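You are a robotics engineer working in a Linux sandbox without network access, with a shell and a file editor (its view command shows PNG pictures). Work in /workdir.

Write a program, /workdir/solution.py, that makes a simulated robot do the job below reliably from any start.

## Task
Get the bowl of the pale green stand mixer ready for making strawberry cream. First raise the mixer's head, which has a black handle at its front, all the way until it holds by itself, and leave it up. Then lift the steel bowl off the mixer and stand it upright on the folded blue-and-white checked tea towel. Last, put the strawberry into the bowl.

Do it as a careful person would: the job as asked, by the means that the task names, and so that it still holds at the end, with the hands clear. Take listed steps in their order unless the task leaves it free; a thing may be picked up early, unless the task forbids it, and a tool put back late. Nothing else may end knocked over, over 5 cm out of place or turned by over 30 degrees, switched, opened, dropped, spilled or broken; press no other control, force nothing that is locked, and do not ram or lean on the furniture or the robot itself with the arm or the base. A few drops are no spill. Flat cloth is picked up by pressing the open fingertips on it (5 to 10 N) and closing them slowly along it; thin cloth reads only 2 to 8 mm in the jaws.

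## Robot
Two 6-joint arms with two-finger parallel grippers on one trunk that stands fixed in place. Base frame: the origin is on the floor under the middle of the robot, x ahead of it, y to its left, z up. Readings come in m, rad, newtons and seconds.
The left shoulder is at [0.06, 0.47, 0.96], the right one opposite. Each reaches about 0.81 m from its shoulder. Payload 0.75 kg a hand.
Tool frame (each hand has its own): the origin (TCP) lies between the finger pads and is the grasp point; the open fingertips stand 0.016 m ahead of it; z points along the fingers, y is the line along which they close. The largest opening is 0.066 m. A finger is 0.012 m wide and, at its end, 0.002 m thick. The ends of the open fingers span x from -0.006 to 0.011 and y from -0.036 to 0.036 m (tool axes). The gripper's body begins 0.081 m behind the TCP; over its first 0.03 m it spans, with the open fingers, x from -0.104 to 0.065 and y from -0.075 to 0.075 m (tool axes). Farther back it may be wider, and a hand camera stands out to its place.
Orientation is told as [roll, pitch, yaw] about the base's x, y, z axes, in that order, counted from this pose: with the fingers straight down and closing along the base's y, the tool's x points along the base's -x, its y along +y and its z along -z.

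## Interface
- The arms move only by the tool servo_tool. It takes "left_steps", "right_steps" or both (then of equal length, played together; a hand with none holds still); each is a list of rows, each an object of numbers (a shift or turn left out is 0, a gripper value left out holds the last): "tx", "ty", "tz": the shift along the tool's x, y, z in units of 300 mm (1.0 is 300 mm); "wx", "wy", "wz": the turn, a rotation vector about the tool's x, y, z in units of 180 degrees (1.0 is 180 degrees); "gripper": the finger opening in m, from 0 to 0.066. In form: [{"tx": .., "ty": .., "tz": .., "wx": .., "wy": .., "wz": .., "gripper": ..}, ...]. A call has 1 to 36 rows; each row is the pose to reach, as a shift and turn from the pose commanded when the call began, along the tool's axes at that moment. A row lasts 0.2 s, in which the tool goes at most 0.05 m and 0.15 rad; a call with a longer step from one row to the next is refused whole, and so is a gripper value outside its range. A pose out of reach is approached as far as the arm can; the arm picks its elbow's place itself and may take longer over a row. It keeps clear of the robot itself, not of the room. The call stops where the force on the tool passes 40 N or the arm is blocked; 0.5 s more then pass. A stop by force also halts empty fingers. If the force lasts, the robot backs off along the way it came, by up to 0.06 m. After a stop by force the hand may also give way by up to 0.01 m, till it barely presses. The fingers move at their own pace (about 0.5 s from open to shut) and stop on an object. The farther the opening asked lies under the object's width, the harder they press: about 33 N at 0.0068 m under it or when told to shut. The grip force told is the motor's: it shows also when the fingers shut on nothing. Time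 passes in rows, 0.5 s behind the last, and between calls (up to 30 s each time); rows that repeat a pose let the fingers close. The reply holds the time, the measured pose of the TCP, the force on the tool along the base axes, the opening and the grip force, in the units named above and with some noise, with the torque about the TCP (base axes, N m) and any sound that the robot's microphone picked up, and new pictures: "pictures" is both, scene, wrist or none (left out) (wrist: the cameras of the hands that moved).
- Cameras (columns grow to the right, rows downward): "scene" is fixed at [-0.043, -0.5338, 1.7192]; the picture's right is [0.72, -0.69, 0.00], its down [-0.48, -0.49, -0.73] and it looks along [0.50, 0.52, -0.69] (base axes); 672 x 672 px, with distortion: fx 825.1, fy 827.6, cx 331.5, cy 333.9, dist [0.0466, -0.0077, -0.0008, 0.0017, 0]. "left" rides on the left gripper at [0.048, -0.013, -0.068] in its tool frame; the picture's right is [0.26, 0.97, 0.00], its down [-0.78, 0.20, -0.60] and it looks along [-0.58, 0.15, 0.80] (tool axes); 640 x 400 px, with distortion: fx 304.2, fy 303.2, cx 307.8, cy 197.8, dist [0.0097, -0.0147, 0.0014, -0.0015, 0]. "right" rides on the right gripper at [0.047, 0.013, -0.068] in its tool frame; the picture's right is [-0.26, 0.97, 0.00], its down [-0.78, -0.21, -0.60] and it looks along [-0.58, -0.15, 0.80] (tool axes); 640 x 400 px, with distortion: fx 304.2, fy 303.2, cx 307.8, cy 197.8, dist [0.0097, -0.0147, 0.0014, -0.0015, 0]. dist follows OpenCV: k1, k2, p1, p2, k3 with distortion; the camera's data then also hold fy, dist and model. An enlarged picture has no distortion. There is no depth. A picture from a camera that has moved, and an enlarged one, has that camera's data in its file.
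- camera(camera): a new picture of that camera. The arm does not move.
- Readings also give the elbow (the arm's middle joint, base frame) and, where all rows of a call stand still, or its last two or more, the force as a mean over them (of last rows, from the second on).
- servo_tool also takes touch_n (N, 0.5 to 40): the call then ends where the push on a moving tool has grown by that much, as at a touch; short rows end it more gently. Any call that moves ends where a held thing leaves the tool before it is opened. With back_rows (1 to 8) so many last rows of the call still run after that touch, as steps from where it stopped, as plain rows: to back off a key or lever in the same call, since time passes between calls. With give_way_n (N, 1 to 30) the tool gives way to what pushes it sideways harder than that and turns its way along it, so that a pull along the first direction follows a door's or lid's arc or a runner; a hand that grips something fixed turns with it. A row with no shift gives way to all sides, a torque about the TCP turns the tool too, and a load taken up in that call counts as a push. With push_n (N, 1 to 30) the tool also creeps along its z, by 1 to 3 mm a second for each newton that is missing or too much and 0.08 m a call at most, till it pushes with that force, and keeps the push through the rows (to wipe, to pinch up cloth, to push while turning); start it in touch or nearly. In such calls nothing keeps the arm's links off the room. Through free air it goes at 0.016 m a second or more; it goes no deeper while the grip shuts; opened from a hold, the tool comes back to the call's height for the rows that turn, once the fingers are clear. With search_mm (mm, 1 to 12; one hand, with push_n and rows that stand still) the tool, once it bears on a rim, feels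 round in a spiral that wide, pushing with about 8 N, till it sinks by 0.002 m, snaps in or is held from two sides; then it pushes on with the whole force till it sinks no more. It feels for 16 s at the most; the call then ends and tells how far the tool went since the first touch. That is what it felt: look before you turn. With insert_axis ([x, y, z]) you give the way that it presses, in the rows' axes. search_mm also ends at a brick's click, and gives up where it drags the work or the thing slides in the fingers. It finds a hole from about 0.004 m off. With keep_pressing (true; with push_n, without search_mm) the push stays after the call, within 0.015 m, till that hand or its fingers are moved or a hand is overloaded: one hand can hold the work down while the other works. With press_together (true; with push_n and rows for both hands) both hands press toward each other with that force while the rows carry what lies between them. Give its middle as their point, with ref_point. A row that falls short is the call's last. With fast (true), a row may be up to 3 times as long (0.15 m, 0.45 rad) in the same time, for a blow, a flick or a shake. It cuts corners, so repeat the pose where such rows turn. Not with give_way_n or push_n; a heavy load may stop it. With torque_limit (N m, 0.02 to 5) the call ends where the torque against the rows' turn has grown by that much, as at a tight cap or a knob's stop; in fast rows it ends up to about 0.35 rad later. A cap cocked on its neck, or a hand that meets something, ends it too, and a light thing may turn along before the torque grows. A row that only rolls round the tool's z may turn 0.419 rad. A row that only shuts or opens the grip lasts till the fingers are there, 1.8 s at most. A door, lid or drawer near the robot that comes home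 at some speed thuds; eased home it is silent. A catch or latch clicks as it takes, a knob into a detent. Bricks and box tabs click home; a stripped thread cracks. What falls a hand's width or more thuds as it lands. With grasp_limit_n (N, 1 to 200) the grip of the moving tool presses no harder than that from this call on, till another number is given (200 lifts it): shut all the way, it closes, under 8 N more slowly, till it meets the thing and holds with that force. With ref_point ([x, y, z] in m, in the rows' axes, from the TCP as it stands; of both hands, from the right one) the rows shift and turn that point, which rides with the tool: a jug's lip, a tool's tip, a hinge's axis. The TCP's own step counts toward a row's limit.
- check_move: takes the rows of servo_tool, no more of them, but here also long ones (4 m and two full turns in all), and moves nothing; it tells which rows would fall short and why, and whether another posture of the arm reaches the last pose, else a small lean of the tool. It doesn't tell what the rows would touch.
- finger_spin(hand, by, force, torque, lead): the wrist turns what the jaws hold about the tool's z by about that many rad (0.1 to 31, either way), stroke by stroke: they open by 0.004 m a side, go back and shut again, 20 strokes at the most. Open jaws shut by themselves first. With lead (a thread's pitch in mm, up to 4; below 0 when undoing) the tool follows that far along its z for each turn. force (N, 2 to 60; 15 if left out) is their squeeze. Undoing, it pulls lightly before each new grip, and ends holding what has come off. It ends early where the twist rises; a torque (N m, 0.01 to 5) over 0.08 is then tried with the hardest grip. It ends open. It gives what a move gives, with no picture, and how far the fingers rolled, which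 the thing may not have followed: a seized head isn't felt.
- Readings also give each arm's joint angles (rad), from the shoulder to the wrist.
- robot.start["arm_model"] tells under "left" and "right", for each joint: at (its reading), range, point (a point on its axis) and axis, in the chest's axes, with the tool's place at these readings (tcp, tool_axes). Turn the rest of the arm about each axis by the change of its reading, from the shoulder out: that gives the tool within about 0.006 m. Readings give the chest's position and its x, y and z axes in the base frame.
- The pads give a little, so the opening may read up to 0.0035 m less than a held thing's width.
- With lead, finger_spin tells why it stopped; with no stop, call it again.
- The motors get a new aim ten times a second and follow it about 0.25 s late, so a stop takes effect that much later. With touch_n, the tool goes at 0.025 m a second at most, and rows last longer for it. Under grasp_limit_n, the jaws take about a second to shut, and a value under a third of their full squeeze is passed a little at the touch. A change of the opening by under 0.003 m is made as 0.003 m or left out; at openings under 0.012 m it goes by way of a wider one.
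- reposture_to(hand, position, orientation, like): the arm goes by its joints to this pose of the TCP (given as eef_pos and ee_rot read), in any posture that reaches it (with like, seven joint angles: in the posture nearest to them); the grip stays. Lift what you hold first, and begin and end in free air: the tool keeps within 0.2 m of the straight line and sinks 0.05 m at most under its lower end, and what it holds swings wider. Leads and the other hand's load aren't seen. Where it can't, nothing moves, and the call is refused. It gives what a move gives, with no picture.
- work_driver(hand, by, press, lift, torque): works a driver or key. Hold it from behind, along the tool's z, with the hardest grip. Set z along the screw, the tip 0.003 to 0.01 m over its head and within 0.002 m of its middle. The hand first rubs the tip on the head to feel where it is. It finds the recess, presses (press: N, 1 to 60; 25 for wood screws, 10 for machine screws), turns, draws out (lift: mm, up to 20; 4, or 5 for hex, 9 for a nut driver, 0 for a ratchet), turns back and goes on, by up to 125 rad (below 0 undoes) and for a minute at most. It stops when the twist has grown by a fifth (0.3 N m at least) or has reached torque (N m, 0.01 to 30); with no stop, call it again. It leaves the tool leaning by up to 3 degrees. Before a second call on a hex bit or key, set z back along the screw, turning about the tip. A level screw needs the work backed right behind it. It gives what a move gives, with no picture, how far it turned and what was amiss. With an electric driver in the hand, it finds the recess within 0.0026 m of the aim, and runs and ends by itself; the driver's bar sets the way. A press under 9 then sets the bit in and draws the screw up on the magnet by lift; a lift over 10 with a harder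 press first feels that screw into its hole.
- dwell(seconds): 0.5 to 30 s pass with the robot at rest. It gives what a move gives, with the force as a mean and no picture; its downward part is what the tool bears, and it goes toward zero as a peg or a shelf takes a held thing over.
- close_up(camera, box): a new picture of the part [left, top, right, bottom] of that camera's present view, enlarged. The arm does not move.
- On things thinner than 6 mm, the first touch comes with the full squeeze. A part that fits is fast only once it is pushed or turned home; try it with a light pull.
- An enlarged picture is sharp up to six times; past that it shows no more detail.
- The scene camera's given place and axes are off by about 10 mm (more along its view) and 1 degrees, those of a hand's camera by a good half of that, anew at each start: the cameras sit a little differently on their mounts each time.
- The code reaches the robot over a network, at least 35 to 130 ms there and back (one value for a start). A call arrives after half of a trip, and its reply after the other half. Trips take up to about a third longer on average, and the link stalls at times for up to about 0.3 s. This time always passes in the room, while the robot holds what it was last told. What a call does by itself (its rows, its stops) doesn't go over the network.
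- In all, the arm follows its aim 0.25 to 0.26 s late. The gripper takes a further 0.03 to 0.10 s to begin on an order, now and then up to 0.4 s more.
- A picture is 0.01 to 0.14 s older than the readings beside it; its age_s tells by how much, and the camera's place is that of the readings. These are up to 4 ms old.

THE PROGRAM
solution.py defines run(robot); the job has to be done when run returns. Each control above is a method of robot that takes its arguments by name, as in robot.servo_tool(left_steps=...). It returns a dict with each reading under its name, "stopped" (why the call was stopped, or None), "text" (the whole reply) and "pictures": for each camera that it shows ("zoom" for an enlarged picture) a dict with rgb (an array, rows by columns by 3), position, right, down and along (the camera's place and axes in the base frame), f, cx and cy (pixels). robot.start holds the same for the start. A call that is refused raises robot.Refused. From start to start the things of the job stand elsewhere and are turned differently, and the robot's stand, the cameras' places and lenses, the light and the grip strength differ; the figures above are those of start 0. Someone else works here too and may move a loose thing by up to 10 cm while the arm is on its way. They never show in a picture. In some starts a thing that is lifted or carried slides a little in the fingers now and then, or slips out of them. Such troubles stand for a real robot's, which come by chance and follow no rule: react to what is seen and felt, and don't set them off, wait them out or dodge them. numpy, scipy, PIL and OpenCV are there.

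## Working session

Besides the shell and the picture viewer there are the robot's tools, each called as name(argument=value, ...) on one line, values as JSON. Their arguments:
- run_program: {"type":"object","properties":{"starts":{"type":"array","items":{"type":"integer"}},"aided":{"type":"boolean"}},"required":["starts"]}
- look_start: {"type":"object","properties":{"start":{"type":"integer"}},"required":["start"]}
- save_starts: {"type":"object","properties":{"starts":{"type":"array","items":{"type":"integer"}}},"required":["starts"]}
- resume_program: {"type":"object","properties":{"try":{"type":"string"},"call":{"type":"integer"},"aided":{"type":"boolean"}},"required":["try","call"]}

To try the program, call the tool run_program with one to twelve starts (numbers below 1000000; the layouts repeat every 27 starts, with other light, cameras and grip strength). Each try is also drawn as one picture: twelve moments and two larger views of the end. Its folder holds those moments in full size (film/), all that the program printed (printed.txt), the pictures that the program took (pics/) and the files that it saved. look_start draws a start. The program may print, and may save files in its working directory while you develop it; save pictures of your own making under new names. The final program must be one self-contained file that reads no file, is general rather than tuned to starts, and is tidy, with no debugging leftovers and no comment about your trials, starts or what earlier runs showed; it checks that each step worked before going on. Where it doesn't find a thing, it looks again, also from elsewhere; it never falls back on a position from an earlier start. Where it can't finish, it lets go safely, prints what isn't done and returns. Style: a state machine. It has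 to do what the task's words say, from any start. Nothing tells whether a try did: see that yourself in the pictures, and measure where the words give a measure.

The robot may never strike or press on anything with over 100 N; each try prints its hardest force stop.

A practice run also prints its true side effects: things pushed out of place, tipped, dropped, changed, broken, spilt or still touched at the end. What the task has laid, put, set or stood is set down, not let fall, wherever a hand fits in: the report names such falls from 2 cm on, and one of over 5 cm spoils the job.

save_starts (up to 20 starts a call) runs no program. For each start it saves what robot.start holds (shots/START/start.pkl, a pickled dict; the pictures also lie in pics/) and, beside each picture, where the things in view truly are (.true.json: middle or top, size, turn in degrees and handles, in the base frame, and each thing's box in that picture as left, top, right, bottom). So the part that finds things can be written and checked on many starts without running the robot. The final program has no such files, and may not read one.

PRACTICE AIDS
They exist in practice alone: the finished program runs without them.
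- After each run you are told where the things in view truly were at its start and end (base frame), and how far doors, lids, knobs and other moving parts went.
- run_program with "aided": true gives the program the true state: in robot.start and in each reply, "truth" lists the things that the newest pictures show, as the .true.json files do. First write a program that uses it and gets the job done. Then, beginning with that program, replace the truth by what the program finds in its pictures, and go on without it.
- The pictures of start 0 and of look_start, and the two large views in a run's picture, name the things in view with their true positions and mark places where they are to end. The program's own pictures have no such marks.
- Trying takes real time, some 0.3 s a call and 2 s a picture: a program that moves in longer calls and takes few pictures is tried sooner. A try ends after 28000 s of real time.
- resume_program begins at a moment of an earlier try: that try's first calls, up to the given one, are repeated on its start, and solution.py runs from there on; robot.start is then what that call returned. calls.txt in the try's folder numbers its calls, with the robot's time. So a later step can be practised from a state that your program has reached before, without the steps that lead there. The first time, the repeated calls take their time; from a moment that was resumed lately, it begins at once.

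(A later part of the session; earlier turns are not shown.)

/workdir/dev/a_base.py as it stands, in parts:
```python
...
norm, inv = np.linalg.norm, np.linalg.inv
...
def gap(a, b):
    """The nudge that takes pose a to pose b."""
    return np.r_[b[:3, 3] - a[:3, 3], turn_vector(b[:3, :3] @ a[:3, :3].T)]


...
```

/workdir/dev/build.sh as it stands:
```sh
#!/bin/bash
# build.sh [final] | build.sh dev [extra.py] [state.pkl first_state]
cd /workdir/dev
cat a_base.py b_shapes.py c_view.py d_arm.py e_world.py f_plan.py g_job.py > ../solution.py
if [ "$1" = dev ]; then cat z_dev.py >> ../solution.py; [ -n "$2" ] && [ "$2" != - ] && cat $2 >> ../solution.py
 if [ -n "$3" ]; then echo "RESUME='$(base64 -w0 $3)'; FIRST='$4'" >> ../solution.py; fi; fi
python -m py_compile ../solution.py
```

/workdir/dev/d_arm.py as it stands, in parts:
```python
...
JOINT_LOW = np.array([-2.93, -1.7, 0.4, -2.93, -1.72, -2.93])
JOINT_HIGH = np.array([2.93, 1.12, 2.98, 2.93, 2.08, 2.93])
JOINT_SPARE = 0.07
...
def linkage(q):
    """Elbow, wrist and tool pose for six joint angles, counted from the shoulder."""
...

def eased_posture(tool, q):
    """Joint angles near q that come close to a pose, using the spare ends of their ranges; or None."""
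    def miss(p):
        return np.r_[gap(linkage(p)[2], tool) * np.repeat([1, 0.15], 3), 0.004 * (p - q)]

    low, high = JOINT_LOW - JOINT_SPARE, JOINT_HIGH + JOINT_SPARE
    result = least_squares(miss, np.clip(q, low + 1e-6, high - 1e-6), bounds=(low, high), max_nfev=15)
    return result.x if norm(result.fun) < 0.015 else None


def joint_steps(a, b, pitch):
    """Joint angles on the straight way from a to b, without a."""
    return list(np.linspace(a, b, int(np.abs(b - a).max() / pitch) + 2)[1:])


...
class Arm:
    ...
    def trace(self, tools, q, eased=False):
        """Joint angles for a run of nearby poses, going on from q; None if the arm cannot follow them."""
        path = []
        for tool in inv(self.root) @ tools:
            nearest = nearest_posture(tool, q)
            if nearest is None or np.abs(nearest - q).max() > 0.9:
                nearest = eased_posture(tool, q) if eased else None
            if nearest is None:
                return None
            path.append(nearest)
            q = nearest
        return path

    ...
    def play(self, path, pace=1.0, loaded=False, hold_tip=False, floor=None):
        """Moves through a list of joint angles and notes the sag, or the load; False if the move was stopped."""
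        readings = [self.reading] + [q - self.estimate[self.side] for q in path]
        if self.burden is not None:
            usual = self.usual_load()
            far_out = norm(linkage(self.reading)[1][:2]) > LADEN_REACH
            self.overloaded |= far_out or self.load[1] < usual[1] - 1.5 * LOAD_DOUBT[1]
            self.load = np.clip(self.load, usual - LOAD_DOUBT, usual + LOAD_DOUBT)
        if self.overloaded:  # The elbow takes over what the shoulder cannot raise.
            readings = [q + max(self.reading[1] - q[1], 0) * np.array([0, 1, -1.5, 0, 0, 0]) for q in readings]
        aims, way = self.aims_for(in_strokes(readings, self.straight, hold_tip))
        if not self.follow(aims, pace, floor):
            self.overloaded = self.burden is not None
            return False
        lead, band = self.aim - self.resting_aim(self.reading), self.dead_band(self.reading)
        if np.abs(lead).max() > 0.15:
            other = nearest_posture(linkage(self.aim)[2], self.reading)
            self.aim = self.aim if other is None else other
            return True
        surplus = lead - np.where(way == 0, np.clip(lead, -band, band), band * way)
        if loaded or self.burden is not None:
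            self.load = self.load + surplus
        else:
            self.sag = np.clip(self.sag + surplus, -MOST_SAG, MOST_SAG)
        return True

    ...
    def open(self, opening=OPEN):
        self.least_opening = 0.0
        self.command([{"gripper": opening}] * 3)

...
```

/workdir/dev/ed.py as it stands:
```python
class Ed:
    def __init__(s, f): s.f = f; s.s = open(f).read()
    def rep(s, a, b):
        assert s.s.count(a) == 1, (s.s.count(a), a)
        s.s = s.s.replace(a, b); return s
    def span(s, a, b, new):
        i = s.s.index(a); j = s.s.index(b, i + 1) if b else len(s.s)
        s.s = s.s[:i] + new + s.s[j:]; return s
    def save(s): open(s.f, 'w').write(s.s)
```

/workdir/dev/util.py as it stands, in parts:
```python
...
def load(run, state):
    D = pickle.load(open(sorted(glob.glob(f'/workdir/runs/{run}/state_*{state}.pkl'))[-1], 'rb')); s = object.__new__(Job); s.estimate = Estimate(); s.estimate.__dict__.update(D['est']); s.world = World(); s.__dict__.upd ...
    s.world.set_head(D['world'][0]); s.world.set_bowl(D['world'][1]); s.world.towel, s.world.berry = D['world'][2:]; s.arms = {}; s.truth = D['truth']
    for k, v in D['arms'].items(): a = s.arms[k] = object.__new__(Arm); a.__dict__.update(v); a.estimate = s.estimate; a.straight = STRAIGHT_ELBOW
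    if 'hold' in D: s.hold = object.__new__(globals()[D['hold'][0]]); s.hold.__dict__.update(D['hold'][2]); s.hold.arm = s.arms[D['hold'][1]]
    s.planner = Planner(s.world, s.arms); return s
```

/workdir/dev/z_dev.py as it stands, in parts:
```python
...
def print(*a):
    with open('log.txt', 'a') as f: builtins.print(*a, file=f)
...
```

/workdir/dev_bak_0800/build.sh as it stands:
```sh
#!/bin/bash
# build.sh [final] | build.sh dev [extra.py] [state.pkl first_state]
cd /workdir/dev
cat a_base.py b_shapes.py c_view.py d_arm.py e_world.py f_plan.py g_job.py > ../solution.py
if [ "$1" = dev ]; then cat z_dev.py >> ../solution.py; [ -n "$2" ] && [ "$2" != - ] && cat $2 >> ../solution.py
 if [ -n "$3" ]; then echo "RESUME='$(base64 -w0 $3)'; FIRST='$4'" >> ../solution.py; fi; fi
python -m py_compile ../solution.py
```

```bash
cd /workdir/runs; grep -n -B8 -A22 -m1 '== carry_bowl' 048_start68/log.txt | cut -c1-200; echo; grep -n -A14 -m1 '== carry_bowl' 050_start68/log.txt | cut -c1-200; for s in 74 83 69; do echo $s;  grep -n -B2 -A10 -m1 '== carry_bowl' 048_start$s/log.txt | cut -c1-200; done
```

```text
75-   #43 t=134 r rows=28 F=[13.4, 3.9, -0.6] w=0.0659 g=0.1 p [323 -57  17] q [ 0.41  0.36  1.55 -2.25 -0.74 -1.42]
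76-  look#44 right True rim:20/24 foot:9/16 shift [-1.7  1.8  0.9] [ 0.3  0.3 -0.3] |z| 0.6 mixer err [-2.  7. -7. 14.]
77-   #45 t=136 r rows=6 F=[-13.3, -8.4, 1.1] w=0.0659 g=0.1 p [286 -70 -22] q [ 0.47  0.5   1.47 -2.21 -0.65 -1.45]
78-   #46 t=137 r rows=3 F=[9.8, 4.1, -5.7] w=0.0659 g=0.1 p [285 -72 -16] q [ 0.47  0.49  1.47 -2.21 -0.65 -1.44]
79-   #47 t=138 r rows=3 F=[-11.6, -5.3, 1.7] w=0.0659 g=0.0 p [286 -73 -19] q [ 0.47  0.49  1.47 -2.21 -0.66 -1.44]
80-   #48 t=140 r rows=3 F=[-10.9, -5.0, 0.4] w=0.0359 g=0.0 p [286 -73 -21] q [ 0.47  0.49  1.47 -2.22 -0.66 -1.44]
81-   #49 t=142 r rows=7 F=[-15.5, -11.2, 1.4] w=0.0359 g=0.0 p [239 -96 -64] q [ 0.54  0.68  1.29 -2.24 -0.6  -1.38]
82-   #50 t=143 r rows=3 F=[-7.2, -5.3, 3.9] w=0.008 g=32.9 p [237 -95 -65] q [ 0.54  0.68  1.29 -2.23 -0.6  -1.38]
83:== carry_bowl call 50 cpu 12 head 49.7 bowl [ 208   -4 -115] tilt 1 yaw 0 foot 0.788 towel [  86 -220 -224] strawberry [ 266 -168 -214]
84-   #51 t=147 r rows=28 F=[-5.4, -2.9, -1.1] w=0.0084 g=33.3 ['stopped in row 19: FORCE'] p [237 -94 -66] q [ 0.56  0.67  1.31 -2.29 -0.54 -1.38]
85-   #52 t=150 r rows=23 F=[-7.1, -5.9, -2.2] w=0.0084 g=33.0 ['stopped in row 9: FORCE'] p [238 -95 -63] q [ 0.56  0.67  1.31 -2.27 -0.55 -1.39]
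86-   #53 t=152 r rows=23 F=[-2.4, 0.0, -1.1] w=0.0084 g=32.7 ['stopped in row 8: FORCE'] p [237 -96 -62] q [ 0.56  0.66  1.31 -2.27 -0.55 -1.39]
87-   #54 t=156 r rows=23 F=[-6.2, -3.8, -1.5] w=0.0086 g=32.9 ['stopped in row 18: FORCE'] p [238 -91 -59] q [ 0.56  0.65  1.33 -2.27 -0.51 -1.43]
88-   #55 t=158 r rows=17 F=[-5.7, -2.3, -1.3] w=0.0086 g=32.9 ['stopped in row 7: FORCE'] p [237 -92 -53] q [ 0.56  0.64  1.33 -2.26 -0.51 -1.44]
89-   #56 t=160 r rows=12 F=[-5.9, -3.4, -1.5] w=0.0084 g=32.7 ['stopped in row 7: FORCE'] p [238 -92 -52] q [ 0.56  0.64  1.33 -2.27 -0.51 -1.43]
90-   #57 t=162 r rows=12 F=[-9.3, -5.2, -1.7] w=0.0084 g=33.0 ['stopped in row 7: FORCE'] p [238 -94 -51] q [ 0.56  0.64  1.33 -2.28 -0.51 -1.42]
91-   #58 t=163 r rows=12 F=[-5.5, -2.6, -0.3] w=0.0078 g=33.3 ['stopped in row 6: FORCE'] p [238 -94 -50] q [ 0.56  0.63  1.34 -2.26 -0.51 -1.43]
92-Trouble: the right arm was stopped.
93-== recover call 58 cpu 12 head 49.7 bowl [ 201  -11 -113] tilt 9 yaw 2 foot 0.77 towel [  86 -220 -224] strawberry [ 266 -168 -214]
94-== stand_bowl call 58 cpu 12 head 49.7 bowl [ 201  -11 -113] tilt 9 yaw 2 foot 0.77 towel [  86 -220 -224] strawberry [ 266 -168 -214]
95-   #59 t=164 r rows=1 F=[6.0, 2.9, 0.5] w=0.0078 g=32.9 p [238 -95 -50] q [ 0.56  0.63  1.34 -2.23 -0.5  -1.45]
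96-   #60 t=165 r rows=1 F=[4.0, 2.9, -1.5] w=0.0078 g=32.9 p [237 -94 -49] q [ 0.56  0.63  1.34 -2.23 -0.5  -1.46]
97-   #61 t=165 r rows=1 F=[6.1, 4.2, -0.9] w=0.0078 g=33.3 p [236 -94 -50] q [ 0.56  0.63  1.35 -2.2  -0.49 -1.48]
98-   #62 t=166 r rows=1 F=[7.8, 4.2, -0.8] w=0.0078 g=33.3 p [236 -94 -50] q [ 0.56  0.63  1.35 -2.19 -0.48 -1.5 ]
99-   #63 t=167 r rows=1 F=[7.1, 3.4, -0.8] w=0.0078 g=33.0 p [237 -94 -50] q [ 0.56  0.63  1.35 -2.19 -0.48 -1.5 ]
100-   #64 t=168 r rows=1 F=[6.4, 3.6, 1.5] w=0.0076 g=32.8 p [236 -94 -51] q [ 0.56  0.63  1.36 -2.17 -0.47 -1.51]
101-   #65 t=168 r rows=1 F=[4.0, 2.6, 2.9] w=0.0073 g=33.2 p [237 -95 -52] q [ 0.56  0.63  1.37 -2.15 -0.47 -1.54]
102-   #66 t=169 r rows=1 F=[2.2, -0.4, 4.3] w=0.0073 g=33.1 p [237 -95 -52] q [ 0.56  0.63  1.37 -2.14 -0.47 -1.55]
103-   #67 t=170 r rows=1 F=[0.6, 1.3, 6.1] w=0.0073 g=33.0 p [236 -96 -53] q [ 0.56  0.63  1.37 -2.13 -0.46 -1.55]
104-   #68 t=171 r rows=1 F=[0.5, 0.9, 6.3] w=0.0071 g=33.6 p [236 -96 -53] q [ 0.56  0.63  1.37 -2.13 -0.46 -1.55]
105-* let go head 49.7 bowl [ 196  -11 -112] tilt 11 yaw 2 foot 0.769 towel [  86 -220 -224] strawberry [ 266 -168 -214]

1:== carry_bowl call 50 cpu 1 head 49.7 bowl [ 208   -4 -115] tilt 1 yaw 0 foot 0.788 towel [  86 -220 -224] strawberry [ 266 -168 -214]
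2-  sag [ -3   1   2  24  11 -19] load [  0 -20  -8   1   6 -22] band [ 3 25  8  3  5  3] droop [  0 -23   3   0  -6   0]
3-   F 5.0 [ 2.  1. -4.] tau [ 0.5 -2.5 -1.1  0.3 -0.2  0. ] lead [  2 -29  -3  10   7 -24] q [  672  1286 -2246  -597] 
4-   F 9.0 [ 2.  1. -9.] tau [ 0.3 -5.7 -3.2  0.7  0.2  0. ] lead [  2 -47  -7  10   7 -29] q [  672  1286 -2248  -597] 
5-   F 15.0 [  7.   4. -13.] tau [ 0.9 -8.1 -3.5  0.6 -0.4  0. ] lead [  2 -66  -7  11  10 -38] q [  672  1283 -2251  -599] 
6-   F 24.0 [ 13.   9. -18.] tau [  0.9 -11.   -3.6   0.4  -1.2   0. ] lead [  3 -84 -11   9  10 -34] q [  670  1283 -2258  -599] 
7-   F 35.0 [ 24.  14. -22.] tau [  2.9 -12.9  -2.4   0.9  -2.8   0. ] lead [   1 -102  -11    8    9  -25] q [  670  1281 -2283  -597] 
8-   F 35.0 [ 24.  13. -21.] tau [  3.1 -12.   -1.7   0.8  -2.9   0. ] lead [   1 -102  -11   11    9  -31] q [  670  1281 -2286  -597] 
9-   F 31.0 [ 23.  13. -16.] tau [ 2.8 -9.4 -0.3  0.5 -2.9  0. ] lead [  1 -85  -4  17  13 -39] q [  668  1281 -2288  -595] 
10-   F 29.0 [ 22.  14. -13.] tau [ 2.  -7.1  1.2  0.2 -3.   0. ] lead [  2 -62  -6  12  10 -33] q [  663  1292 -2276  -585] 
11-   F 22.0 [19. 10. -4.] tau [ 2.3 -1.8  3.4 -0.3 -2.9  0. ] lead [  2 -41  -4   7  11 -29] q [  661  1299 -2265  -578] 
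12-   F 20.0 [17. 10. -2.] tau [ 1.6 -0.7  3.8 -0.4 -2.6  0. ] lead [  0 -36   1   4  12 -31] q [  660  1316 -2236  -545] 
13-   F 17.0 [15.  8. -1.] tau [ 2.1  0.1  3.9 -0.4 -2.5  0. ] lead [ -1 -36   4  10  13 -37] q [  660  1318 -2236  -539] 
14-   F 16.0 [13.  7. -5.] tau [ 1.6 -2.7  1.5 -0.1 -1.8  0. ] lead [  0 -46   0   6  10 -34] q [  660  1319 -2236  -536] 
15-   F 19.0 [ 12.   7. -12.] tau [ 1.5 -6.8 -1.3  0.4 -1.3  0. ] lead [ -2 -63  -6   8   8 -28] q [  658  1319 -2246  -534] 
74
142-   #94 t=238 r rows=7 F=[-18.7, -13.8, 1.7] w=0.036 g=0.2 p [ 213 -100  -61] q [0.63 0.68 1.26 0.54 0.37 2.32]
143-   #95 t=239 r rows=3 F=[-7.9, -6.7, 3.5] w=0.0086 g=33.0 p [ 212 -100  -62] q [0.63 0.68 1.26 0.54 0.37 2.33]
144:== carry_bowl call 95 cpu 14 head 50.0 bowl [ 206   -2 -116] tilt 1 yaw 0 foot 0.789 towel [  86 -220 -224] strawberry [ 429 -153 -214]
145-   #96 t=244 r rows=23 F=[-4.0, -1.7, 0.3] w=0.0094 g=33.6 ['stopped in row 21: FORCE'] p [ 214 -100  -59] q [0.66 0.66 1.28 0.3  0.34 2.47]
146-   #97 t=248 r rows=16 F=[2.5, 1.9, -18.4] w=0.0094 g=33.0 p [215 -98 -46] q [0.66 0.64 1.29 0.23 0.32 2.51]
147-   #98 t=249 r rows=3 F=[10.5, 8.3, -16.5] w=0.0094 g=32.7 p [213 -98 -42] q [0.66 0.63 1.28 0.23 0.32 2.51]
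148-* moved head 50.0 bowl [ 193   -6 -109] tilt 8 yaw 5 foot 0.777 towel [  86 -220 -224] strawberry [ 429 -153 -214] nominal [206.  -3. -21.] load [ -1. -37. -14.   6. -13. -35.]
149-   #99 t=250 r rows=27 F=[-1.6, -3.0, -2.4] w=0.0094 g=32.8 ['stopped in row 5: FORCE'] p [ 214 -116  -44] q [0.68 0.63 1.28 0.27 0.34 2.48]
150-   #100 t=255 r rows=26 F=[-3.1, 0.4, -0.7] w=0.0089 g=32.5 ['stopped in row 19: FORCE'] p [ 217 -151  -52] q [0.72 0.63 1.32 0.44 0.33 2.24]
151-   #101 t=257 r rows=23 F=[1.3, 2.4, -0.5] w=0.0086 g=33.1 ['stopped in row 9: FORCE'] p [ 218 -152  -51] q [0.73 0.63 1.31 0.4  0.35 2.28]
152-   #102 t=259 r rows=23 F=[1.4, 2.1, -0.4] w=0.0084 g=33.3 ['stopped in row 9: FORCE'] p [ 219 -156  -51] q [0.73 0.63 1.31 0.41 0.37 2.29]
153-   #103 t=264 r rows=23 F=[-2.8, -0.5, 0.2] w=0.0082 g=32.9 ['stopped in row 19: FORCE'] p [ 222 -171  -54] q [0.75 0.62 1.34 0.5  0.33 2.18]
154-   #104 t=266 r rows=12 F=[3.1, 3.3, 0.4] w=0.0079 g=33.0 ['stopped in row 8: FORCE'] p [ 223 -174  -54] q [0.75 0.62 1.34 0.5  0.35 2.2 ]
83
72-   #41 t=89 r rows=7 F=[-11.7, -8.8, 2.4] w=0.036 g=0.0 p [163 -89 -63] q [ 0.75  0.56  1.49  2.23 -0.38  0.98]
73-   #42 t=90 r rows=3 F=[-10.1, -8.8, 3.4] w=0.0078 g=33.0 p [163 -87 -62] q [ 0.75  0.56  1.49  2.23 -0.38  0.99]
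74:== carry_bowl call 42 cpu 19 head 49.5 bowl [ 205   -2 -116] tilt 1 yaw -1 foot 0.79 towel [  85 -221 -224] strawberry [ 273 -214 -214]
75-   #43 t=93 r rows=9 F=[4.5, 0.3, -14.9] w=0.0081 g=33.5 p [164 -86 -38] q [ 0.79  0.55  1.44  2.16 -0.53  0.95]
76-* moved head 49.5 bowl [ 197   -3 -101] tilt 7 yaw 1 foot 0.792 towel [  85 -221 -224] strawberry [ 273 -214 -214] nominal [206.  -1. -19.] load [ -0. -19.  -4. -17.   4. -32.]
77-   #44 t=98 r rows=25 F=[3.9, 3.4, -14.9] w=0.0081 g=33.0 p [ 168 -181  -35] q [ 0.93  0.5   1.53  2.13 -0.45  0.91]
78-   #45 t=102 r rows=13 F=[11.3, 20.3, -10.2] w=0.0081 g=33.2 p [ 178 -273  -37] q [ 1.07  0.49  1.55  2.14 -0.39  0.86]
79-   #46 t=110 r rows=36 F=[0.6, -0.2, -16.4] w=0.0075 g=32.6 p [ 148 -288  -31] q [ 1.07  0.58  1.37  2.36 -0.44  0.62]
80-   #47 t=117 r rows=36 F=[1.0, -0.4, -15.5] w=0.0075 g=32.6 p [ 119 -304  -23] q [ 1.07  0.67  1.17  2.55 -0.5   0.4 ]
81-   #48 t=120 r rows=12 F=[1.7, 2.9, -15.6] w=0.0075 g=32.9 p [ 115 -306  -36] q [ 1.07  0.71  1.16  2.52 -0.48  0.42]
82-   #49 t=128 r rows=34 F=[1.7, 3.7, 0.2] w=0.0075 g=33.2 p [  91 -317  -35] q [ 1.07  0.8   0.99  2.61 -0.5   0.31]
83-* moved head 49.5 bowl [  74 -222  -95] tilt 6 yaw 34 foot 0.8 towel [  85 -221 -224] strawberry [ 273 -214 -214] nominal [  84. -222.  -15.] load [ -1. -21.  -9.   1.  -1. -44.]
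84-== aim_bowl call 49 cpu 19 head 49.5 bowl [  74 -222  -95] tilt 6 yaw 34 foot 0.8 towel [  85 -221 -224] strawberry [ 273 -214 -214]
69
88-   #53 t=164 r rows=7 F=[-17.5, -9.8, 1.4] w=0.0356 g=0.1 p [280  65 -63] q [ 0.56  0.66  1.31 -0.93  0.62 -1.7 ]
89-   #54 t=165 r rows=3 F=[-12.9, -9.1, 3.4] w=0.0076 g=33.1 p [280  66 -64] q [ 0.56  0.67  1.31 -0.94  0.62 -1.71]
90:== carry_bowl call 54 cpu 13 head 49.9 bowl [ 210   -2 -116] tilt 2 yaw 3 foot 0.787 towel [  86 -220 -224] strawberry [ 224 -214 -214]
91-   #55 t=170 r rows=28 F=[1.9, 1.4, -0.3] w=0.0081 g=33.5 ['stopped in row 19: FORCE'] p [279  69 -65] q [ 0.54  0.66  1.32 -0.89  0.57 -1.69]
92-   #56 t=173 r rows=22 F=[0.5, -0.8, -0.2] w=0.0083 g=32.8 ['stopped in row 17: FORCE'] p [278  66 -65] q [ 0.54  0.66  1.33 -0.9   0.56 -1.67]
93-   #57 t=177 r rows=22 F=[4.4, 2.1, 0.9] w=0.0084 g=32.5 ['stopped in row 18: FORCE'] p [280  66 -66] q [ 0.54  0.65  1.34 -0.91  0.55 -1.65]
94-   #58 t=182 r rows=21 F=[3.3, 1.7, 1.1] w=0.0088 g=33.3 ['stopped in row 18: FORCE'] p [278  65 -62] q [ 0.54  0.65  1.34 -0.9   0.54 -1.67]
95-   #59 t=186 r rows=21 F=[18.2, 12.4, -8.6] w=0.009 g=33.1 p [279  66 -64] q [ 0.53  0.64  1.35 -0.92  0.52 -1.6 ]
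96-   #60 t=188 r rows=5 F=[5.6, 3.0, -19.3] w=0.0092 g=33.0 p [269  66 -50] q [ 0.53  0.64  1.32 -0.92  0.5  -1.61]
97-   #61 t=189 r rows=2 F=[7.3, 4.5, -17.2] w=0.0092 g=32.6 p [267  66 -46] q [ 0.53  0.64  1.32 -0.92  0.5  -1.61]
98-   #62 t=190 r rows=2 F=[8.1, 3.7, -17.6] w=0.0092 g=33.2 p [269  67 -47] q [ 0.53  0.64  1.32 -0.92  0.51 -1.62]
99-* moved head 49.8 bowl [199  -4 -96] tilt 3 yaw 5 foot 0.803 towel [  86 -220 -224] strawberry [ 224 -214 -214] nominal [196.   6. -27.] load [  1. -33.  -7.  -2. -19.  15.]
100-   #63 t=192 r rows=10 F=[3.4, 3.7, -0.2] w=0.0092 g=33.3 p [245 -16 -48] q [ 0.68  0.64  1.32 -0.96  0.53 -1.56]
```

```bash
cd /workdir/dev; python - <<'EOF'
from ed import Ed
Ed('d_arm.py').span('def eased_posture(tool, q):','def joint_steps(', '''def eased_posture(tool, q, shoulder=JOINT_LOW[1]):
    """Joint angles near q that come close to a pose, with the shoulder not raised beyond an angle; and their miss."""
    def miss(p):
        return np.r_[gap(linkage(p)[2], tool) * [1, 1, 2, 0.12, 0.12, 0.12], 0.004 * (p - q)]

    low, high = JOINT_LOW - JOINT_SPARE, JOINT_HIGH + JOINT_SPARE
    low[1] = min(shoulder, JOINT_HIGH[1])
    result = least_squares(miss, np.clip(q, low + 1e-6, high - 1e-6), bounds=(low, high), max_nfev=15)
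    return result.x, norm(result.fun)


''').rep('''            if nearest is None or np.abs(nearest - q).max() > 0.9:
                nearest = eased_posture(tool, q) if eased else None
            if nearest is None:
                return None
''','''            if nearest is None or np.abs(nearest - q).max() > 0.9:
                nearest, miss = eased_posture(tool, q) if eased else (None, np.inf)
                if miss > 0.015:
                    return None
''').rep('''        if self.overloaded:  # The elbow takes over what the shoulder cannot raise.
            readings = [q + max(self.reading[1] - q[1], 0) * np.array([0, 1, -1.5, 0, 0, 0]) for q in readings]
''','''        if self.overloaded:  # Elbow and wrist take over what the shoulder cannot raise.
            shoulder = self.reading[1]
            readings = [q if q[1] >= shoulder else eased_posture(linkage(q)[2], q, shoulder)[0] for q in readings]
''').save()
EOF
sed -n '/^def eased_posture/,/^def joint_steps/p' d_arm.py; cat x16.py; ls ../runs/048_start68/*.pkl ../runs/048_start69/*.pkl | head -30
./build.sh dev x16.py ../runs/048_start68/state_050_carry_bowl.pkl carry_bowl
```

```text
def eased_posture(tool, q, shoulder=JOINT_LOW[1]):
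    """Joint angles near q that come close to a pose, with the shoulder not raised beyond an angle; and their miss."""
    def miss(p):
        return np.r_[gap(linkage(p)[2], tool) * [1, 1, 2, 0.12, 0.12, 0.12], 0.004 * (p - q)]

    low, high = JOINT_LOW - JOINT_SPARE, JOINT_HIGH + JOINT_SPARE
    low[1] = min(shoulder, JOINT_HIGH[1])
    result = least_squares(miss, np.clip(q, low + 1e-6, high - 1e-6), bounds=(low, high), max_nfev=15)
    return result.x, norm(result.fun)


def joint_steps(a, b, pitch):
STOP_AT='check_berry'
../runs/048_start68/state_000_find_mixer.pkl
../runs/048_start68/state_000_grasp_handle.pkl
../runs/048_start68/state_011_raise_head.pkl
../runs/048_start68/state_039_check_head.pkl
../runs/048_start68/state_040_check_bowl.pkl
../runs/048_start68/state_042_grasp_bowl.pkl
../runs/048_start68/state_050_carry_bowl.pkl
../runs/048_start68/state_058_recover.pkl
../runs/048_start68/state_058_stand_bowl.pkl
../runs/048_start68/state_072_check_head.pkl
../runs/048_start68/state_073_check_bowl.pkl
../runs/048_start68/state_075_check_head.pkl
../runs/048_start68/state_075_grasp_bowl.pkl
../runs/048_start68/state_075_recover.pkl
../runs/048_start68/state_076_check_bowl.pkl
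../runs/048_start68/state_078_check_head.pkl
../runs/048_start68/state_078_grasp_bowl.pkl
../runs/048_start68/state_078_recover.pkl
../runs/048_start68/state_079_check_bowl.pkl
../runs/048_start68/state_081_check_head.pkl
../runs/048_start68/state_081_grasp_bowl.pkl
../runs/048_start68/state_081_recover.pkl
../runs/048_start68/state_082_check_bowl.pkl
../runs/048_start68/state_084_check_head.pkl
../runs/048_start68/state_084_grasp_bowl.pkl
../runs/048_start68/state_084_recover.pkl
../runs/048_start68/state_085_check_bowl.pkl
../runs/048_start68/state_087_check_head.pkl
../runs/048_start68/state_087_grasp_bowl.pkl
../runs/048_start68/state_087_recover.pkl
```

resume_program(try="048_start68", call=50, aided=true)

```text
start 68: the program ran to its end; ended at 309 s after 72 calls; force stops 1, the hardest at 40 N; side effects: none; picture: runs/052_start68/film.png
truly, at the start (base frame, m): stand mixer head middle [0.708, -0.056, 1.036], turned to -0.0 degrees (shut 0.0, open 50.0); mixer bowl middle [0.663, -0.126, 0.866], turned -45.0 degrees; folded tea towel middle [0.58, 0.127, 0.758], turned -45.0 degrees; hulled strawberry middle [0.489, -0.037, 0.768], turned 125.0 degrees
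truly, at the end (base frame, m): stand mixer head middle [0.767, 0.004, 1.111], turned to 49.7 degrees (shut 0.0, open 50.0); mixer bowl middle [0.603, 0.122, 0.842], turned -22.0 degrees; folded tea towel middle [0.58, 0.127, 0.758], turned -45.0 degrees; hulled strawberry middle [0.489, -0.037, 0.768], turned 125.0 degrees; stand mixer beater middle [0.648, -0.116, 1.073], turned to 18.3 degrees (shut 0.0, open 180.0); stand mixer middle [0.7, -0.064, 0.862], turned -45.0 degrees
truly, parts that move: stand mixer head turns from 0 (shut) to 50 (open) degrees: -0 at the start, -0 to 49.7 on the way, 49.7 at the end; stand mixer beater turns from 0 (shut) to 180 (open) degrees: 0 at the start, 0 to 18.3 on the way, 18.3 at the end
```

```bash
cd /workdir/runs; cut -c1-190 052_start68/log.txt | head -64; ls 052_start68/film
```

```text
== carry_bowl call 50 cpu 1 head 49.7 bowl [ 208   -4 -115] tilt 1 yaw 0 foot 0.788 towel [  86 -220 -224] strawberry [ 266 -168 -214]
   #51 t=145 r rows=8 F=[2.0, 1.3, -17.1] w=0.0095 g=33.3 p [227 -90 -36] q [ 0.54  0.68  1.19 -2.35 -0.65 -1.36]
   #52 t=147 r rows=5 F=[5.4, 2.2, 0.3] w=0.0095 g=33.8 p [228 -90 -40] q [ 0.54  0.68  1.21 -2.33 -0.63 -1.39]
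   #53 t=149 r rows=5 F=[4.2, 3.0, -17.8] w=0.0095 g=33.3 p [227 -90 -37] q [ 0.54  0.68  1.19 -2.35 -0.65 -1.37]
   #54 t=150 r rows=2 F=[8.7, 4.3, -15.1] w=0.0095 g=33.1 p [227 -88 -37] q [ 0.54  0.68  1.19 -2.36 -0.64 -1.36]
* moved head 49.7 bowl [ 193   -9 -105] tilt 9 yaw 3 foot 0.783 towel [  86 -220 -224] strawberry [ 266 -168 -214] nominal [189.  -0. -21.] load [  1. -28. -11. -11.   5. -17.]
   #55 t=152 r rows=8 F=[8.2, 5.4, -14.5] w=0.0095 g=33.0 p [ 224 -174  -37] q [ 0.67  0.68  1.19 -2.38 -0.66 -1.34]
   #56 t=153 r rows=3 F=[15.4, 11.2, -12.2] w=0.0095 g=32.9 p [ 222 -173  -35] q [ 0.67  0.68  1.19 -2.36 -0.64 -1.34]
   #57 t=154 r rows=3 F=[24.1, 19.0, -11.2] w=0.0095 g=33.3 p [ 222 -172  -35] q [ 0.67  0.68  1.19 -2.38 -0.65 -1.33]
   #58 t=156 r rows=5 F=[-5.7, -3.4, -3.8] w=0.0095 g=32.9 p [ 226 -173  -43] q [ 0.67  0.68  1.21 -2.36 -0.64 -1.36]
   #59 t=158 r rows=10 F=[3.3, 1.8, -14.6] w=0.0095 g=33.0 p [ 224 -254  -34] q [ 0.81  0.67  1.19 -2.41 -0.61 -1.28]
   #60 t=160 r rows=5 F=[2.5, 1.1, 1.9] w=0.0092 g=33.0 p [ 225 -256  -39] q [ 0.81  0.68  1.21 -2.37 -0.59 -1.32]
   #61 t=168 r rows=36 F=[-9.8, -10.3, -4.6] w=0.0092 g=33.3 p [ 194 -280  -37] q [ 0.87  0.77  1.05 -2.48 -0.54 -1.18]
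   #62 t=175 r rows=34 F=[0.5, 1.3, -0.1] w=0.0092 g=33.0 p [ 180 -287  -40] q [ 0.87  0.84  0.93 -2.52 -0.58 -1.14]
   #63 t=183 r rows=36 F=[-4.8, -5.8, -1.0] w=0.0092 g=32.8 p [ 165 -293  -39] q [ 0.88  0.92  0.77 -2.58 -0.64 -1.07]
   #64 t=186 r rows=13 F=[3.1, 3.9, 1.0] w=0.0092 g=33.1 p [ 159 -295  -40] q [ 0.88  0.96  0.7  -2.61 -0.68 -1.03]
* moved head 49.7 bowl [ 108 -223 -105] tilt 8 yaw 15 foot 0.78 towel [  86 -220 -224] strawberry [ 266 -168 -214] nominal [ 106. -216.  -20.] load [  3. -36.   9. -18.  18. -19.]
== aim_bowl call 64 cpu 1 head 49.7 bowl [ 108 -223 -105] tilt 8 yaw 15 foot 0.78 towel [  86 -220 -224] strawberry [ 266 -168 -214]
  look#65 scene True head:159/167 handle:40/40 foot:20/26 shift [-0.5 -1.4 -0. ] [ 0. -0. -0.] |z| 0.5 mixer err [-2.  6. -7. 14.]
* fit_bowl mid [ 104 -224 -102] foot [ 101 -233 -176] tilt 7.7
* find_towel None
   #66 t=190 r rows=12 F=[22.0, 24.2, -13.9] w=0.0092 g=33.3 p [ 176 -280  -61] q [ 0.85  0.96  0.72 -2.59 -0.79 -1.26]
* moved head 49.7 bowl [ 115 -209 -116] tilt 1 yaw 24 foot 0.789 towel [  86 -220 -224] strawberry [ 266 -168 -214] nominal [ 112. -212.  -40.] load [  8. -35.  -3. -19.   8. -12.]
== stand_bowl call 66 cpu 2 head 49.7 bowl [ 115 -209 -116] tilt 1 yaw 24 foot 0.789 towel [  86 -220 -224] strawberry [ 266 -168 -214]
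   #67 t=191 r rows=1 F=[-8.8, -8.8, -2.9] w=0.0092 g=33.4 ['stopped in row 1: FORCE'] p [ 178 -280  -63] q [ 0.85  0.96  0.72 -2.59 -0.8  -1.24]
   #68 t=191 r rows=1 F=[8.4, 10.7, -1.0] w=0.0092 g=33.2 p [ 178 -281  -65] q [ 0.85  0.96  0.73 -2.58 -0.8  -1.25]
   #69 t=192 r rows=1 F=[4.2, 4.5, -4.0] w=0.0092 g=32.7 p [ 178 -281  -65] q [ 0.85  0.96  0.73 -2.58 -0.79 -1.26]
   #70 t=193 r rows=1 F=[16.9, 16.4, -3.7] w=0.0092 g=33.2 p [ 177 -281  -67] q [ 0.85  0.96  0.74 -2.57 -0.77 -1.28]
   #71 t=194 r rows=1 F=[6.0, 6.9, -2.9] w=0.0092 g=32.6 p [ 176 -281  -66] q [ 0.85  0.96  0.74 -2.56 -0.77 -1.29]
   #72 t=194 r rows=1 F=[-8.9, -9.4, -3.2] w=0.0092 g=32.8 p [ 175 -281  -65] q [ 0.85  0.96  0.74 -2.56 -0.76 -1.3 ]
   #73 t=196 r rows=1 F=[5.5, 6.2, 0.3] w=0.0092 g=32.9 p [ 173 -280  -67] q [ 0.85  0.96  0.75 -2.54 -0.74 -1.33]
   #74 t=196 r rows=1 F=[5.2, 6.0, -0.7] w=0.0092 g=33.1 p [ 173 -281  -68] q [ 0.85  0.96  0.75 -2.54 -0.73 -1.33]
   #75 t=197 r rows=1 F=[6.0, 4.6, -0.9] w=0.0092 g=33.2 p [ 173 -281  -69] q [ 0.85  0.96  0.76 -2.54 -0.73 -1.33]
   #76 t=198 r rows=1 F=[-4.5, -3.8, -2.2] w=0.0092 g=33.0 p [ 174 -282  -73] q [ 0.85  0.96  0.77 -2.52 -0.72 -1.35]
   #77 t=199 r rows=1 F=[-6.3, -7.7, 0.1] w=0.0092 g=32.6 p [ 174 -282  -77] q [ 0.85  0.97  0.77 -2.51 -0.71 -1.35]
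   #78 t=199 r rows=1 F=[-12.2, -12.7, -1.9] w=0.0092 g=33.3 p [ 174 -283  -85] q [ 0.85  0.98  0.77 -2.5  -0.71 -1.36]
   #79 t=200 r rows=1 F=[-13.0, -14.2, 1.4] w=0.0092 g=32.7 p [ 173 -283  -85] q [ 0.85  0.98  0.77 -2.49 -0.7  -1.38]
   #80 t=201 r rows=1 F=[-5.6, -6.5, 2.5] w=0.0092 g=33.3 p [ 172 -283  -85] q [ 0.85  0.99  0.77 -2.49 -0.7  -1.38]
   #81 t=202 r rows=1 F=[-6.1, -7.9, 1.8] w=0.0092 g=33.2 p [ 172 -283  -85] q [ 0.85  0.99  0.77 -2.49 -0.7  -1.38]
* let go head 49.7 bowl [ 107 -215 -139] tilt 3 yaw 25 foot 0.763 towel [  86 -220 -224] strawberry [ 266 -168 -214]
   #82 t=203 r rows=2 F=[-3.2, -2.4, -7.0] w=0.0092 g=32.9 p [ 172 -285  -85] q [ 0.85  0.99  0.77 -2.47 -0.7  -1.39]
   #83 t=204 r rows=3 F=[2.8, 3.0, -5.7] w=0.0363 g=0.1 p [ 171 -285  -83] q [ 0.85  0.99  0.77 -2.47 -0.69 -1.4 ]
   #84 t=212 r rows=36 F=[4.5, 5.7, -6.1] w=0.0363 g=0.1 p [ 190 -269  -38] q [ 0.82  0.85  0.88 -2.52 -0.75 -1.4 ]
   #85 t=220 r rows=36 F=[-2.1, -2.5, 4.4] w=0.0363 g=0.0 p [ 202 -256  -32] q [ 0.8   0.78  0.99 -2.46 -0.72 -1.47]
   #86 t=227 r rows=36 F=[17.8, 18.9, -2.2] w=0.0363 g=0.1 p [ 222 -241  -11] q [ 0.76  0.66  1.15 -2.33 -0.69 -1.61]
   #87 t=229 r rows=4 F=[17.1, 16.1, -1.6] w=0.0363 g=0.0 p [ 239 -228    8] q [ 0.74  0.58  1.23 -2.31 -0.7  -1.64]
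   #88 t=230 r rows=3 F=[17.8, 16.4, -1.5] w=0.0659 g=0.0 p [ 240 -229    7] q [ 0.74  0.58  1.24 -2.31 -0.7  -1.65]
== check_head call 88 cpu 2 head 49.7 bowl [ 103 -220 -140] tilt 0 yaw 25 foot 0.767 towel [  86 -220 -224] strawberry [ 266 -168 -214]
  look#89 scene False rim:43/90 foot:19/29 shift [ 2.4 -0.4  0.8] [ 0.  -0.   0.1] |z| 0.7 mixer err [-2.  6. -7. 14.]
* find_head 49.2
== check_bowl call 89 cpu 3 head 49.7 bowl [ 103 -220 -140] tilt 0 yaw 25 foot 0.767 towel [  86 -220 -224] strawberry [ 266 -168 -214]
  look#90 scene True head:157/167 handle:40/40 foot:22/29 shift [-0.7 -0.5  0. ] [ 0.  -0.  -0.1] |z| 0.3 mixer err [-1.  6. -7. 14.]
* fit_bowl mid [ 102 -222 -141] foot [ 103 -221 -216] tilt 0.6
* find_towel None
== grasp_bowl call 90 cpu 3 head 49.7 bowl [ 103 -220 -140] tilt 0 yaw 25 foot 0.767 towel [  86 -220 -224] strawberry [ 266 -168 -214]
* rim_grip left 240 0 1 0 [  82 -220  -66] 25
   #91 t=236 r rows=36 F=[12.7, 14.1, -2.2] w=0.0659 g=0.1 ["right hand out of reach, approached as far as the arm can: row 18 (row 18: the arm can't take that pose from this posture; short 
* skip_to None
   #93 t=244 r rows=27 F=[11.1, 1.3, 6.3] w=0.0659 g=0.2 p [706   9 175] q [-0.01 -0.29  1.57 -0.01  1.9   0.02]
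   #94 t=252 l rows=36 F=[5.4, -1.5, -2.6] w=0.0659 g=0.0 p [  82 -295  267] q [-0.52  0.18  0.99 -0.08  1.06 -1.68]
   #95 t=260 l rows=36 F=[-5.8, 4.9, -6.3] w=0.0659 g=0.2 p [ 136 -222  274] q [-0.64  0.31  0.89 -0.1   0.81 -2.05]
   #96 t=266 l rows=30 F=[2.8, -1.6, 7.1] w=0.0659 g=0.0 p [ 190 -186  295] q [-0.73  0.39  0.81 -0.11  0.64 -2.35]
  look#97 left True head:96/119 handle:24/40 foot:2/15 rim:35/40 shift [-4.7 -5.9 -0.5] [-0.9 -2.8  1. ] |z| 1.3 mixer err [ 1.  4. -7. 12.]
   #98 t=273 l rows=28 F=[3.0, -1.8, 4.7] w=0.0659 g=0.0 p [ 118 -269  139] q [-0.62  0.41  0.92  0.    1.27 -2.71]
00_142s.png
01_158s.png
02_168s.png
03_186s.png
04_212s.png
05_227s.png
06_231s.png
07_244s.png
08_279s.png
09_308s.png
10_309s.png
11_309s.png
```

View /workdir/runs/052_start68/film.png

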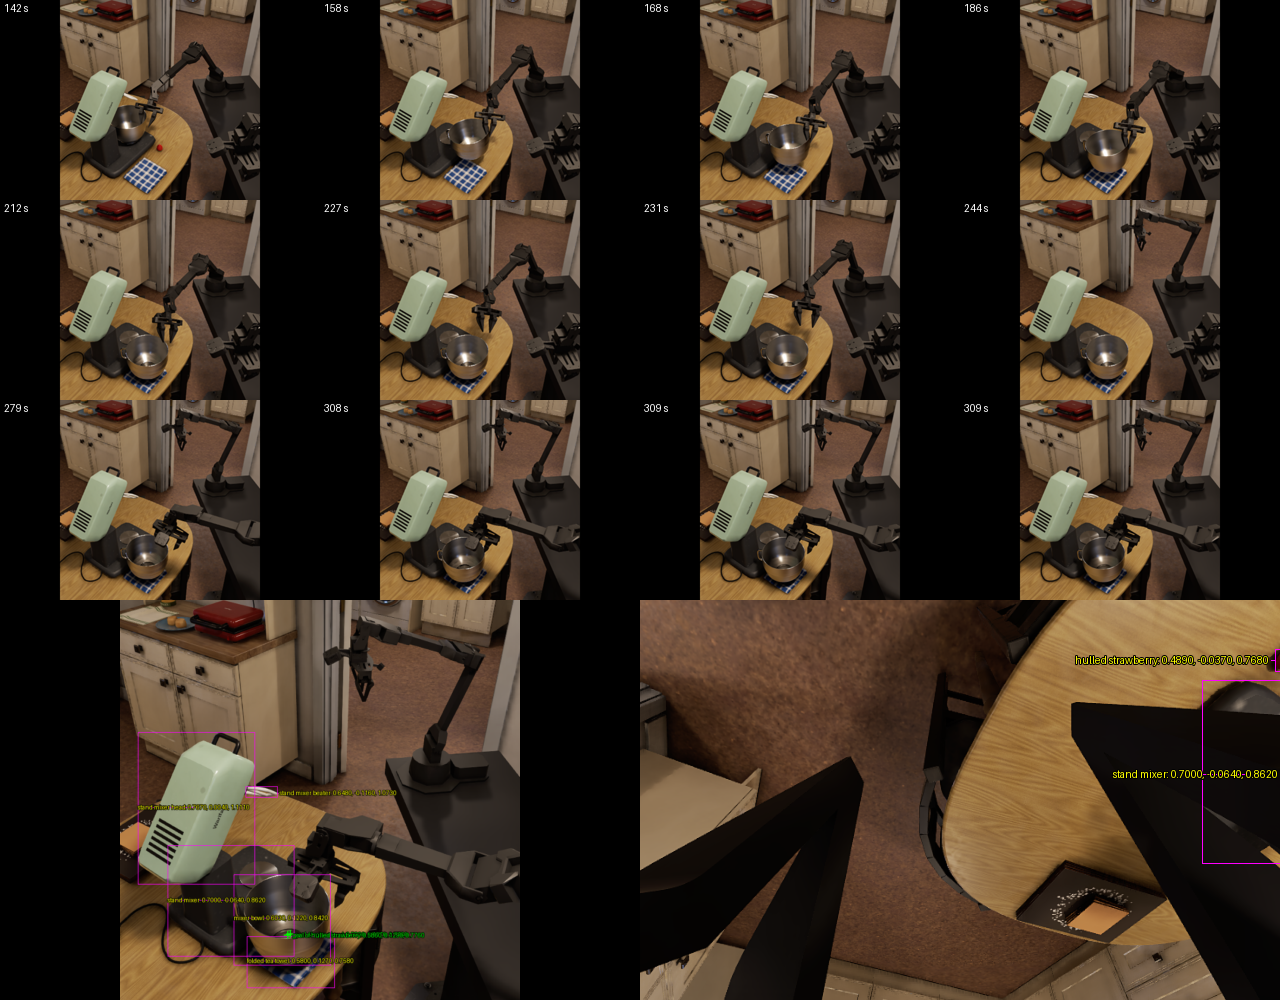

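```bash
cd /workdir/runs; tail -22 052_start68/log.txt | cut -c1-200; ls 052_start68 | head -30; python - <<'EOF'
import pickle,glob
for r in ('048_start68','052_start68','051_start68'):
    for f in sorted(glob.glob(f'/workdir/runs/{r}/state_*.pkl'))[:12]:
        T=pickle.load(open(f,'rb'))['truth']; b=T.get('stand mixer beater'); print(r,f.split('/')[-1], b and b.get('now'))
EOF
```

```text
* moved head 49.7 bowl [  81 -219 -116] tilt 1 yaw 23 foot 0.789 towel [  86 -220 -224] strawberry [ 266 -168 -214] nominal [  81. -220.  -43.] load [ -2. -18.  -4.   5.   2.  -3.]
== stand_bowl call 109 cpu 6 head 49.7 bowl [  81 -219 -116] tilt 1 yaw 23 foot 0.789 towel [  86 -220 -224] strawberry [ 266 -168 -214]
   #110 t=296 l rows=1 F=[1.8, -2.4, 1.7] w=0.0032 g=33.2 p [  92 -318  -81] q [-0.55  0.62  1.2  -0.02  1.26 -1.52]
   #111 t=297 l rows=1 F=[1.9, -1.9, 1.8] w=0.0032 g=33.0 p [  92 -317  -87] q [-0.55  0.63  1.21 -0.02  1.24 -1.52]
   #112 t=298 l rows=1 F=[0.2, -0.3, 0.7] w=0.0032 g=32.9 p [  92 -318  -94] q [-0.55  0.64  1.22 -0.02  1.23 -1.52]
   #113 t=298 l rows=1 F=[2.4, -1.4, 0.3] w=0.0032 g=32.9 p [  92 -318  -99] q [-0.55  0.64  1.23 -0.02  1.21 -1.52]
   #114 t=299 l rows=1 F=[1.3, -0.7, 1.7] w=0.0032 g=32.9 p [  92 -318  -99] q [-0.55  0.64  1.23 -0.02  1.21 -1.52]
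   #115 t=300 l rows=1 F=[0.6, -1.0, 1.5] w=0.0032 g=33.1 p [  92 -318  -99] q [-0.55  0.64  1.23 -0.02  1.21 -1.52]
   #116 t=301 l rows=1 F=[0.6, -0.5, 2.1] w=0.0032 g=32.6 p [  92 -318  -99] q [-0.55  0.64  1.23 -0.02  1.21 -1.52]
   #117 t=302 l rows=1 F=[0.3, 1.2, 2.0] w=0.0032 g=32.9 p [  92 -318  -99] q [-0.55  0.64  1.23 -0.02  1.21 -1.52]
* let go head 49.7 bowl [  81 -219 -139] tilt 1 yaw 23 foot 0.765 towel [  86 -220 -224] strawberry [ 266 -168 -214]
   #118 t=303 l rows=3 F=[-9.2, 7.1, -2.0] w=0.0361 g=0.1 p [  92 -318  -99] q [-0.55  0.64  1.23 -0.02  1.21 -1.52]
   #119 t=308 l rows=21 F=[-11.5, 8.5, -2.3] w=0.0361 g=0.0 p [  89 -313   16] q [-0.55  0.61  0.9  -0.02  1.57 -1.53]
   #120 t=309 l rows=3 F=[-12.6, 8.7, -3.6] w=0.0659 g=0.0 p [  89 -313   14] q [-0.55  0.61  0.9  -0.02  1.57 -1.53]
== check_head call 120 cpu 6 head 49.7 bowl [  80 -217 -140] tilt 0 yaw 23 foot 0.767 towel [  86 -220 -224] strawberry [ 266 -168 -214]
  look#121 scene True rim:58/64 foot:19/25 shift [-0.9 -0.  -0.3] [-0. -0. -0.] |z| 0.2 mixer err [ 2.  2. -5. 10.]
* find_head 49.1
== check_bowl call 121 cpu 7 head 49.7 bowl [  80 -217 -140] tilt 0 yaw 23 foot 0.767 towel [  86 -220 -224] strawberry [ 266 -168 -214]
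  look#122 scene True head:155/167 handle:40/40 foot:19/25 shift [-0.7  0.1  0.2] [ 0.  -0.  -0.1] |z| 0.2 mixer err [ 2.  2. -6. 11.]
* fit_bowl mid [  79 -220 -141] foot [  79 -220 -216] tilt 0.1
* find_towel None
== check_berry call 122 cpu 7 head 49.7 bowl [  80 -217 -140] tilt 0 yaw 23 foot 0.767 towel [  86 -220 -224] strawberry [ 266 -168 -214]
calls.txt
film
film.png
fit_065.jpg
fit_089.jpg
fit_090.jpg
fit_097.jpg
fit_099.jpg
fit_101.jpg
fit_108.jpg
fit_121.jpg
fit_122.jpg
log.txt
pics
printed.txt
solution.py
state_050_carry_bowl.pkl
state_064_aim_bowl.pkl
state_066_stand_bowl.pkl
state_088_check_head.pkl
state_089_check_bowl.pkl
state_090_grasp_bowl.pkl
state_105_carry_bowl.pkl
state_107_aim_bowl.pkl
state_109_stand_bowl.pkl
state_120_check_head.pkl
state_121_check_bowl.pkl
state_122_check_berry.pkl
state_122_end.pkl
048_start68 state_000_find_mixer.pkl None
048_start68 state_000_grasp_handle.pkl None
048_start68 state_011_raise_head.pkl 0.0
048_start68 state_039_check_head.pkl 0.0
048_start68 state_040_check_bowl.pkl 0.0
048_start68 state_042_grasp_bowl.pkl 0.0
048_start68 state_050_carry_bowl.pkl 0.0
048_start68 state_058_recover.pkl 0.1
048_start68 state_058_stand_bowl.pkl 0.1
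048_start68 state_072_check_head.pkl 0.1
048_start68 state_073_check_bowl.pkl 0.1
048_start68 state_075_check_head.pkl 0.1
052_start68 state_050_carry_bowl.pkl 0.0
052_start68 state_064_aim_bowl.pkl 18.3
052_start68 state_066_stand_bowl.pkl 18.3
052_start68 state_088_check_head.pkl 18.3
052_start68 state_089_check_bowl.pkl 18.3
052_start68 state_090_grasp_bowl.pkl 18.3
052_start68 state_105_carry_bowl.pkl 18.3
052_start68 state_107_aim_bowl.pkl 18.3
052_start68 state_109_stand_bowl.pkl 18.3
052_start68 state_120_check_head.pkl 18.3
052_start68 state_121_check_bowl.pkl 18.3
052_start68 state_122_check_berry.pkl 18.3
051_start68 state_050_carry_bowl.pkl 0.0
051_start68 state_066_aim_bowl.pkl 16.0
051_start68 state_068_stand_bowl.pkl 16.0
051_start68 state_094_check_head.pkl 16.0
051_start68 state_095_check_bowl.pkl 16.0
051_start68 state_096_grasp_bowl.pkl 16.0
051_start68 state_111_carry_bowl.pkl 16.0
051_start68 state_113_aim_bowl.pkl 16.0
051_start68 state_115_stand_bowl.pkl 16.0
051_start68 state_129_check_head.pkl 16.0
051_start68 state_130_check_bowl.pkl 16.0
051_start68 state_131_check_berry.pkl 16.0
```

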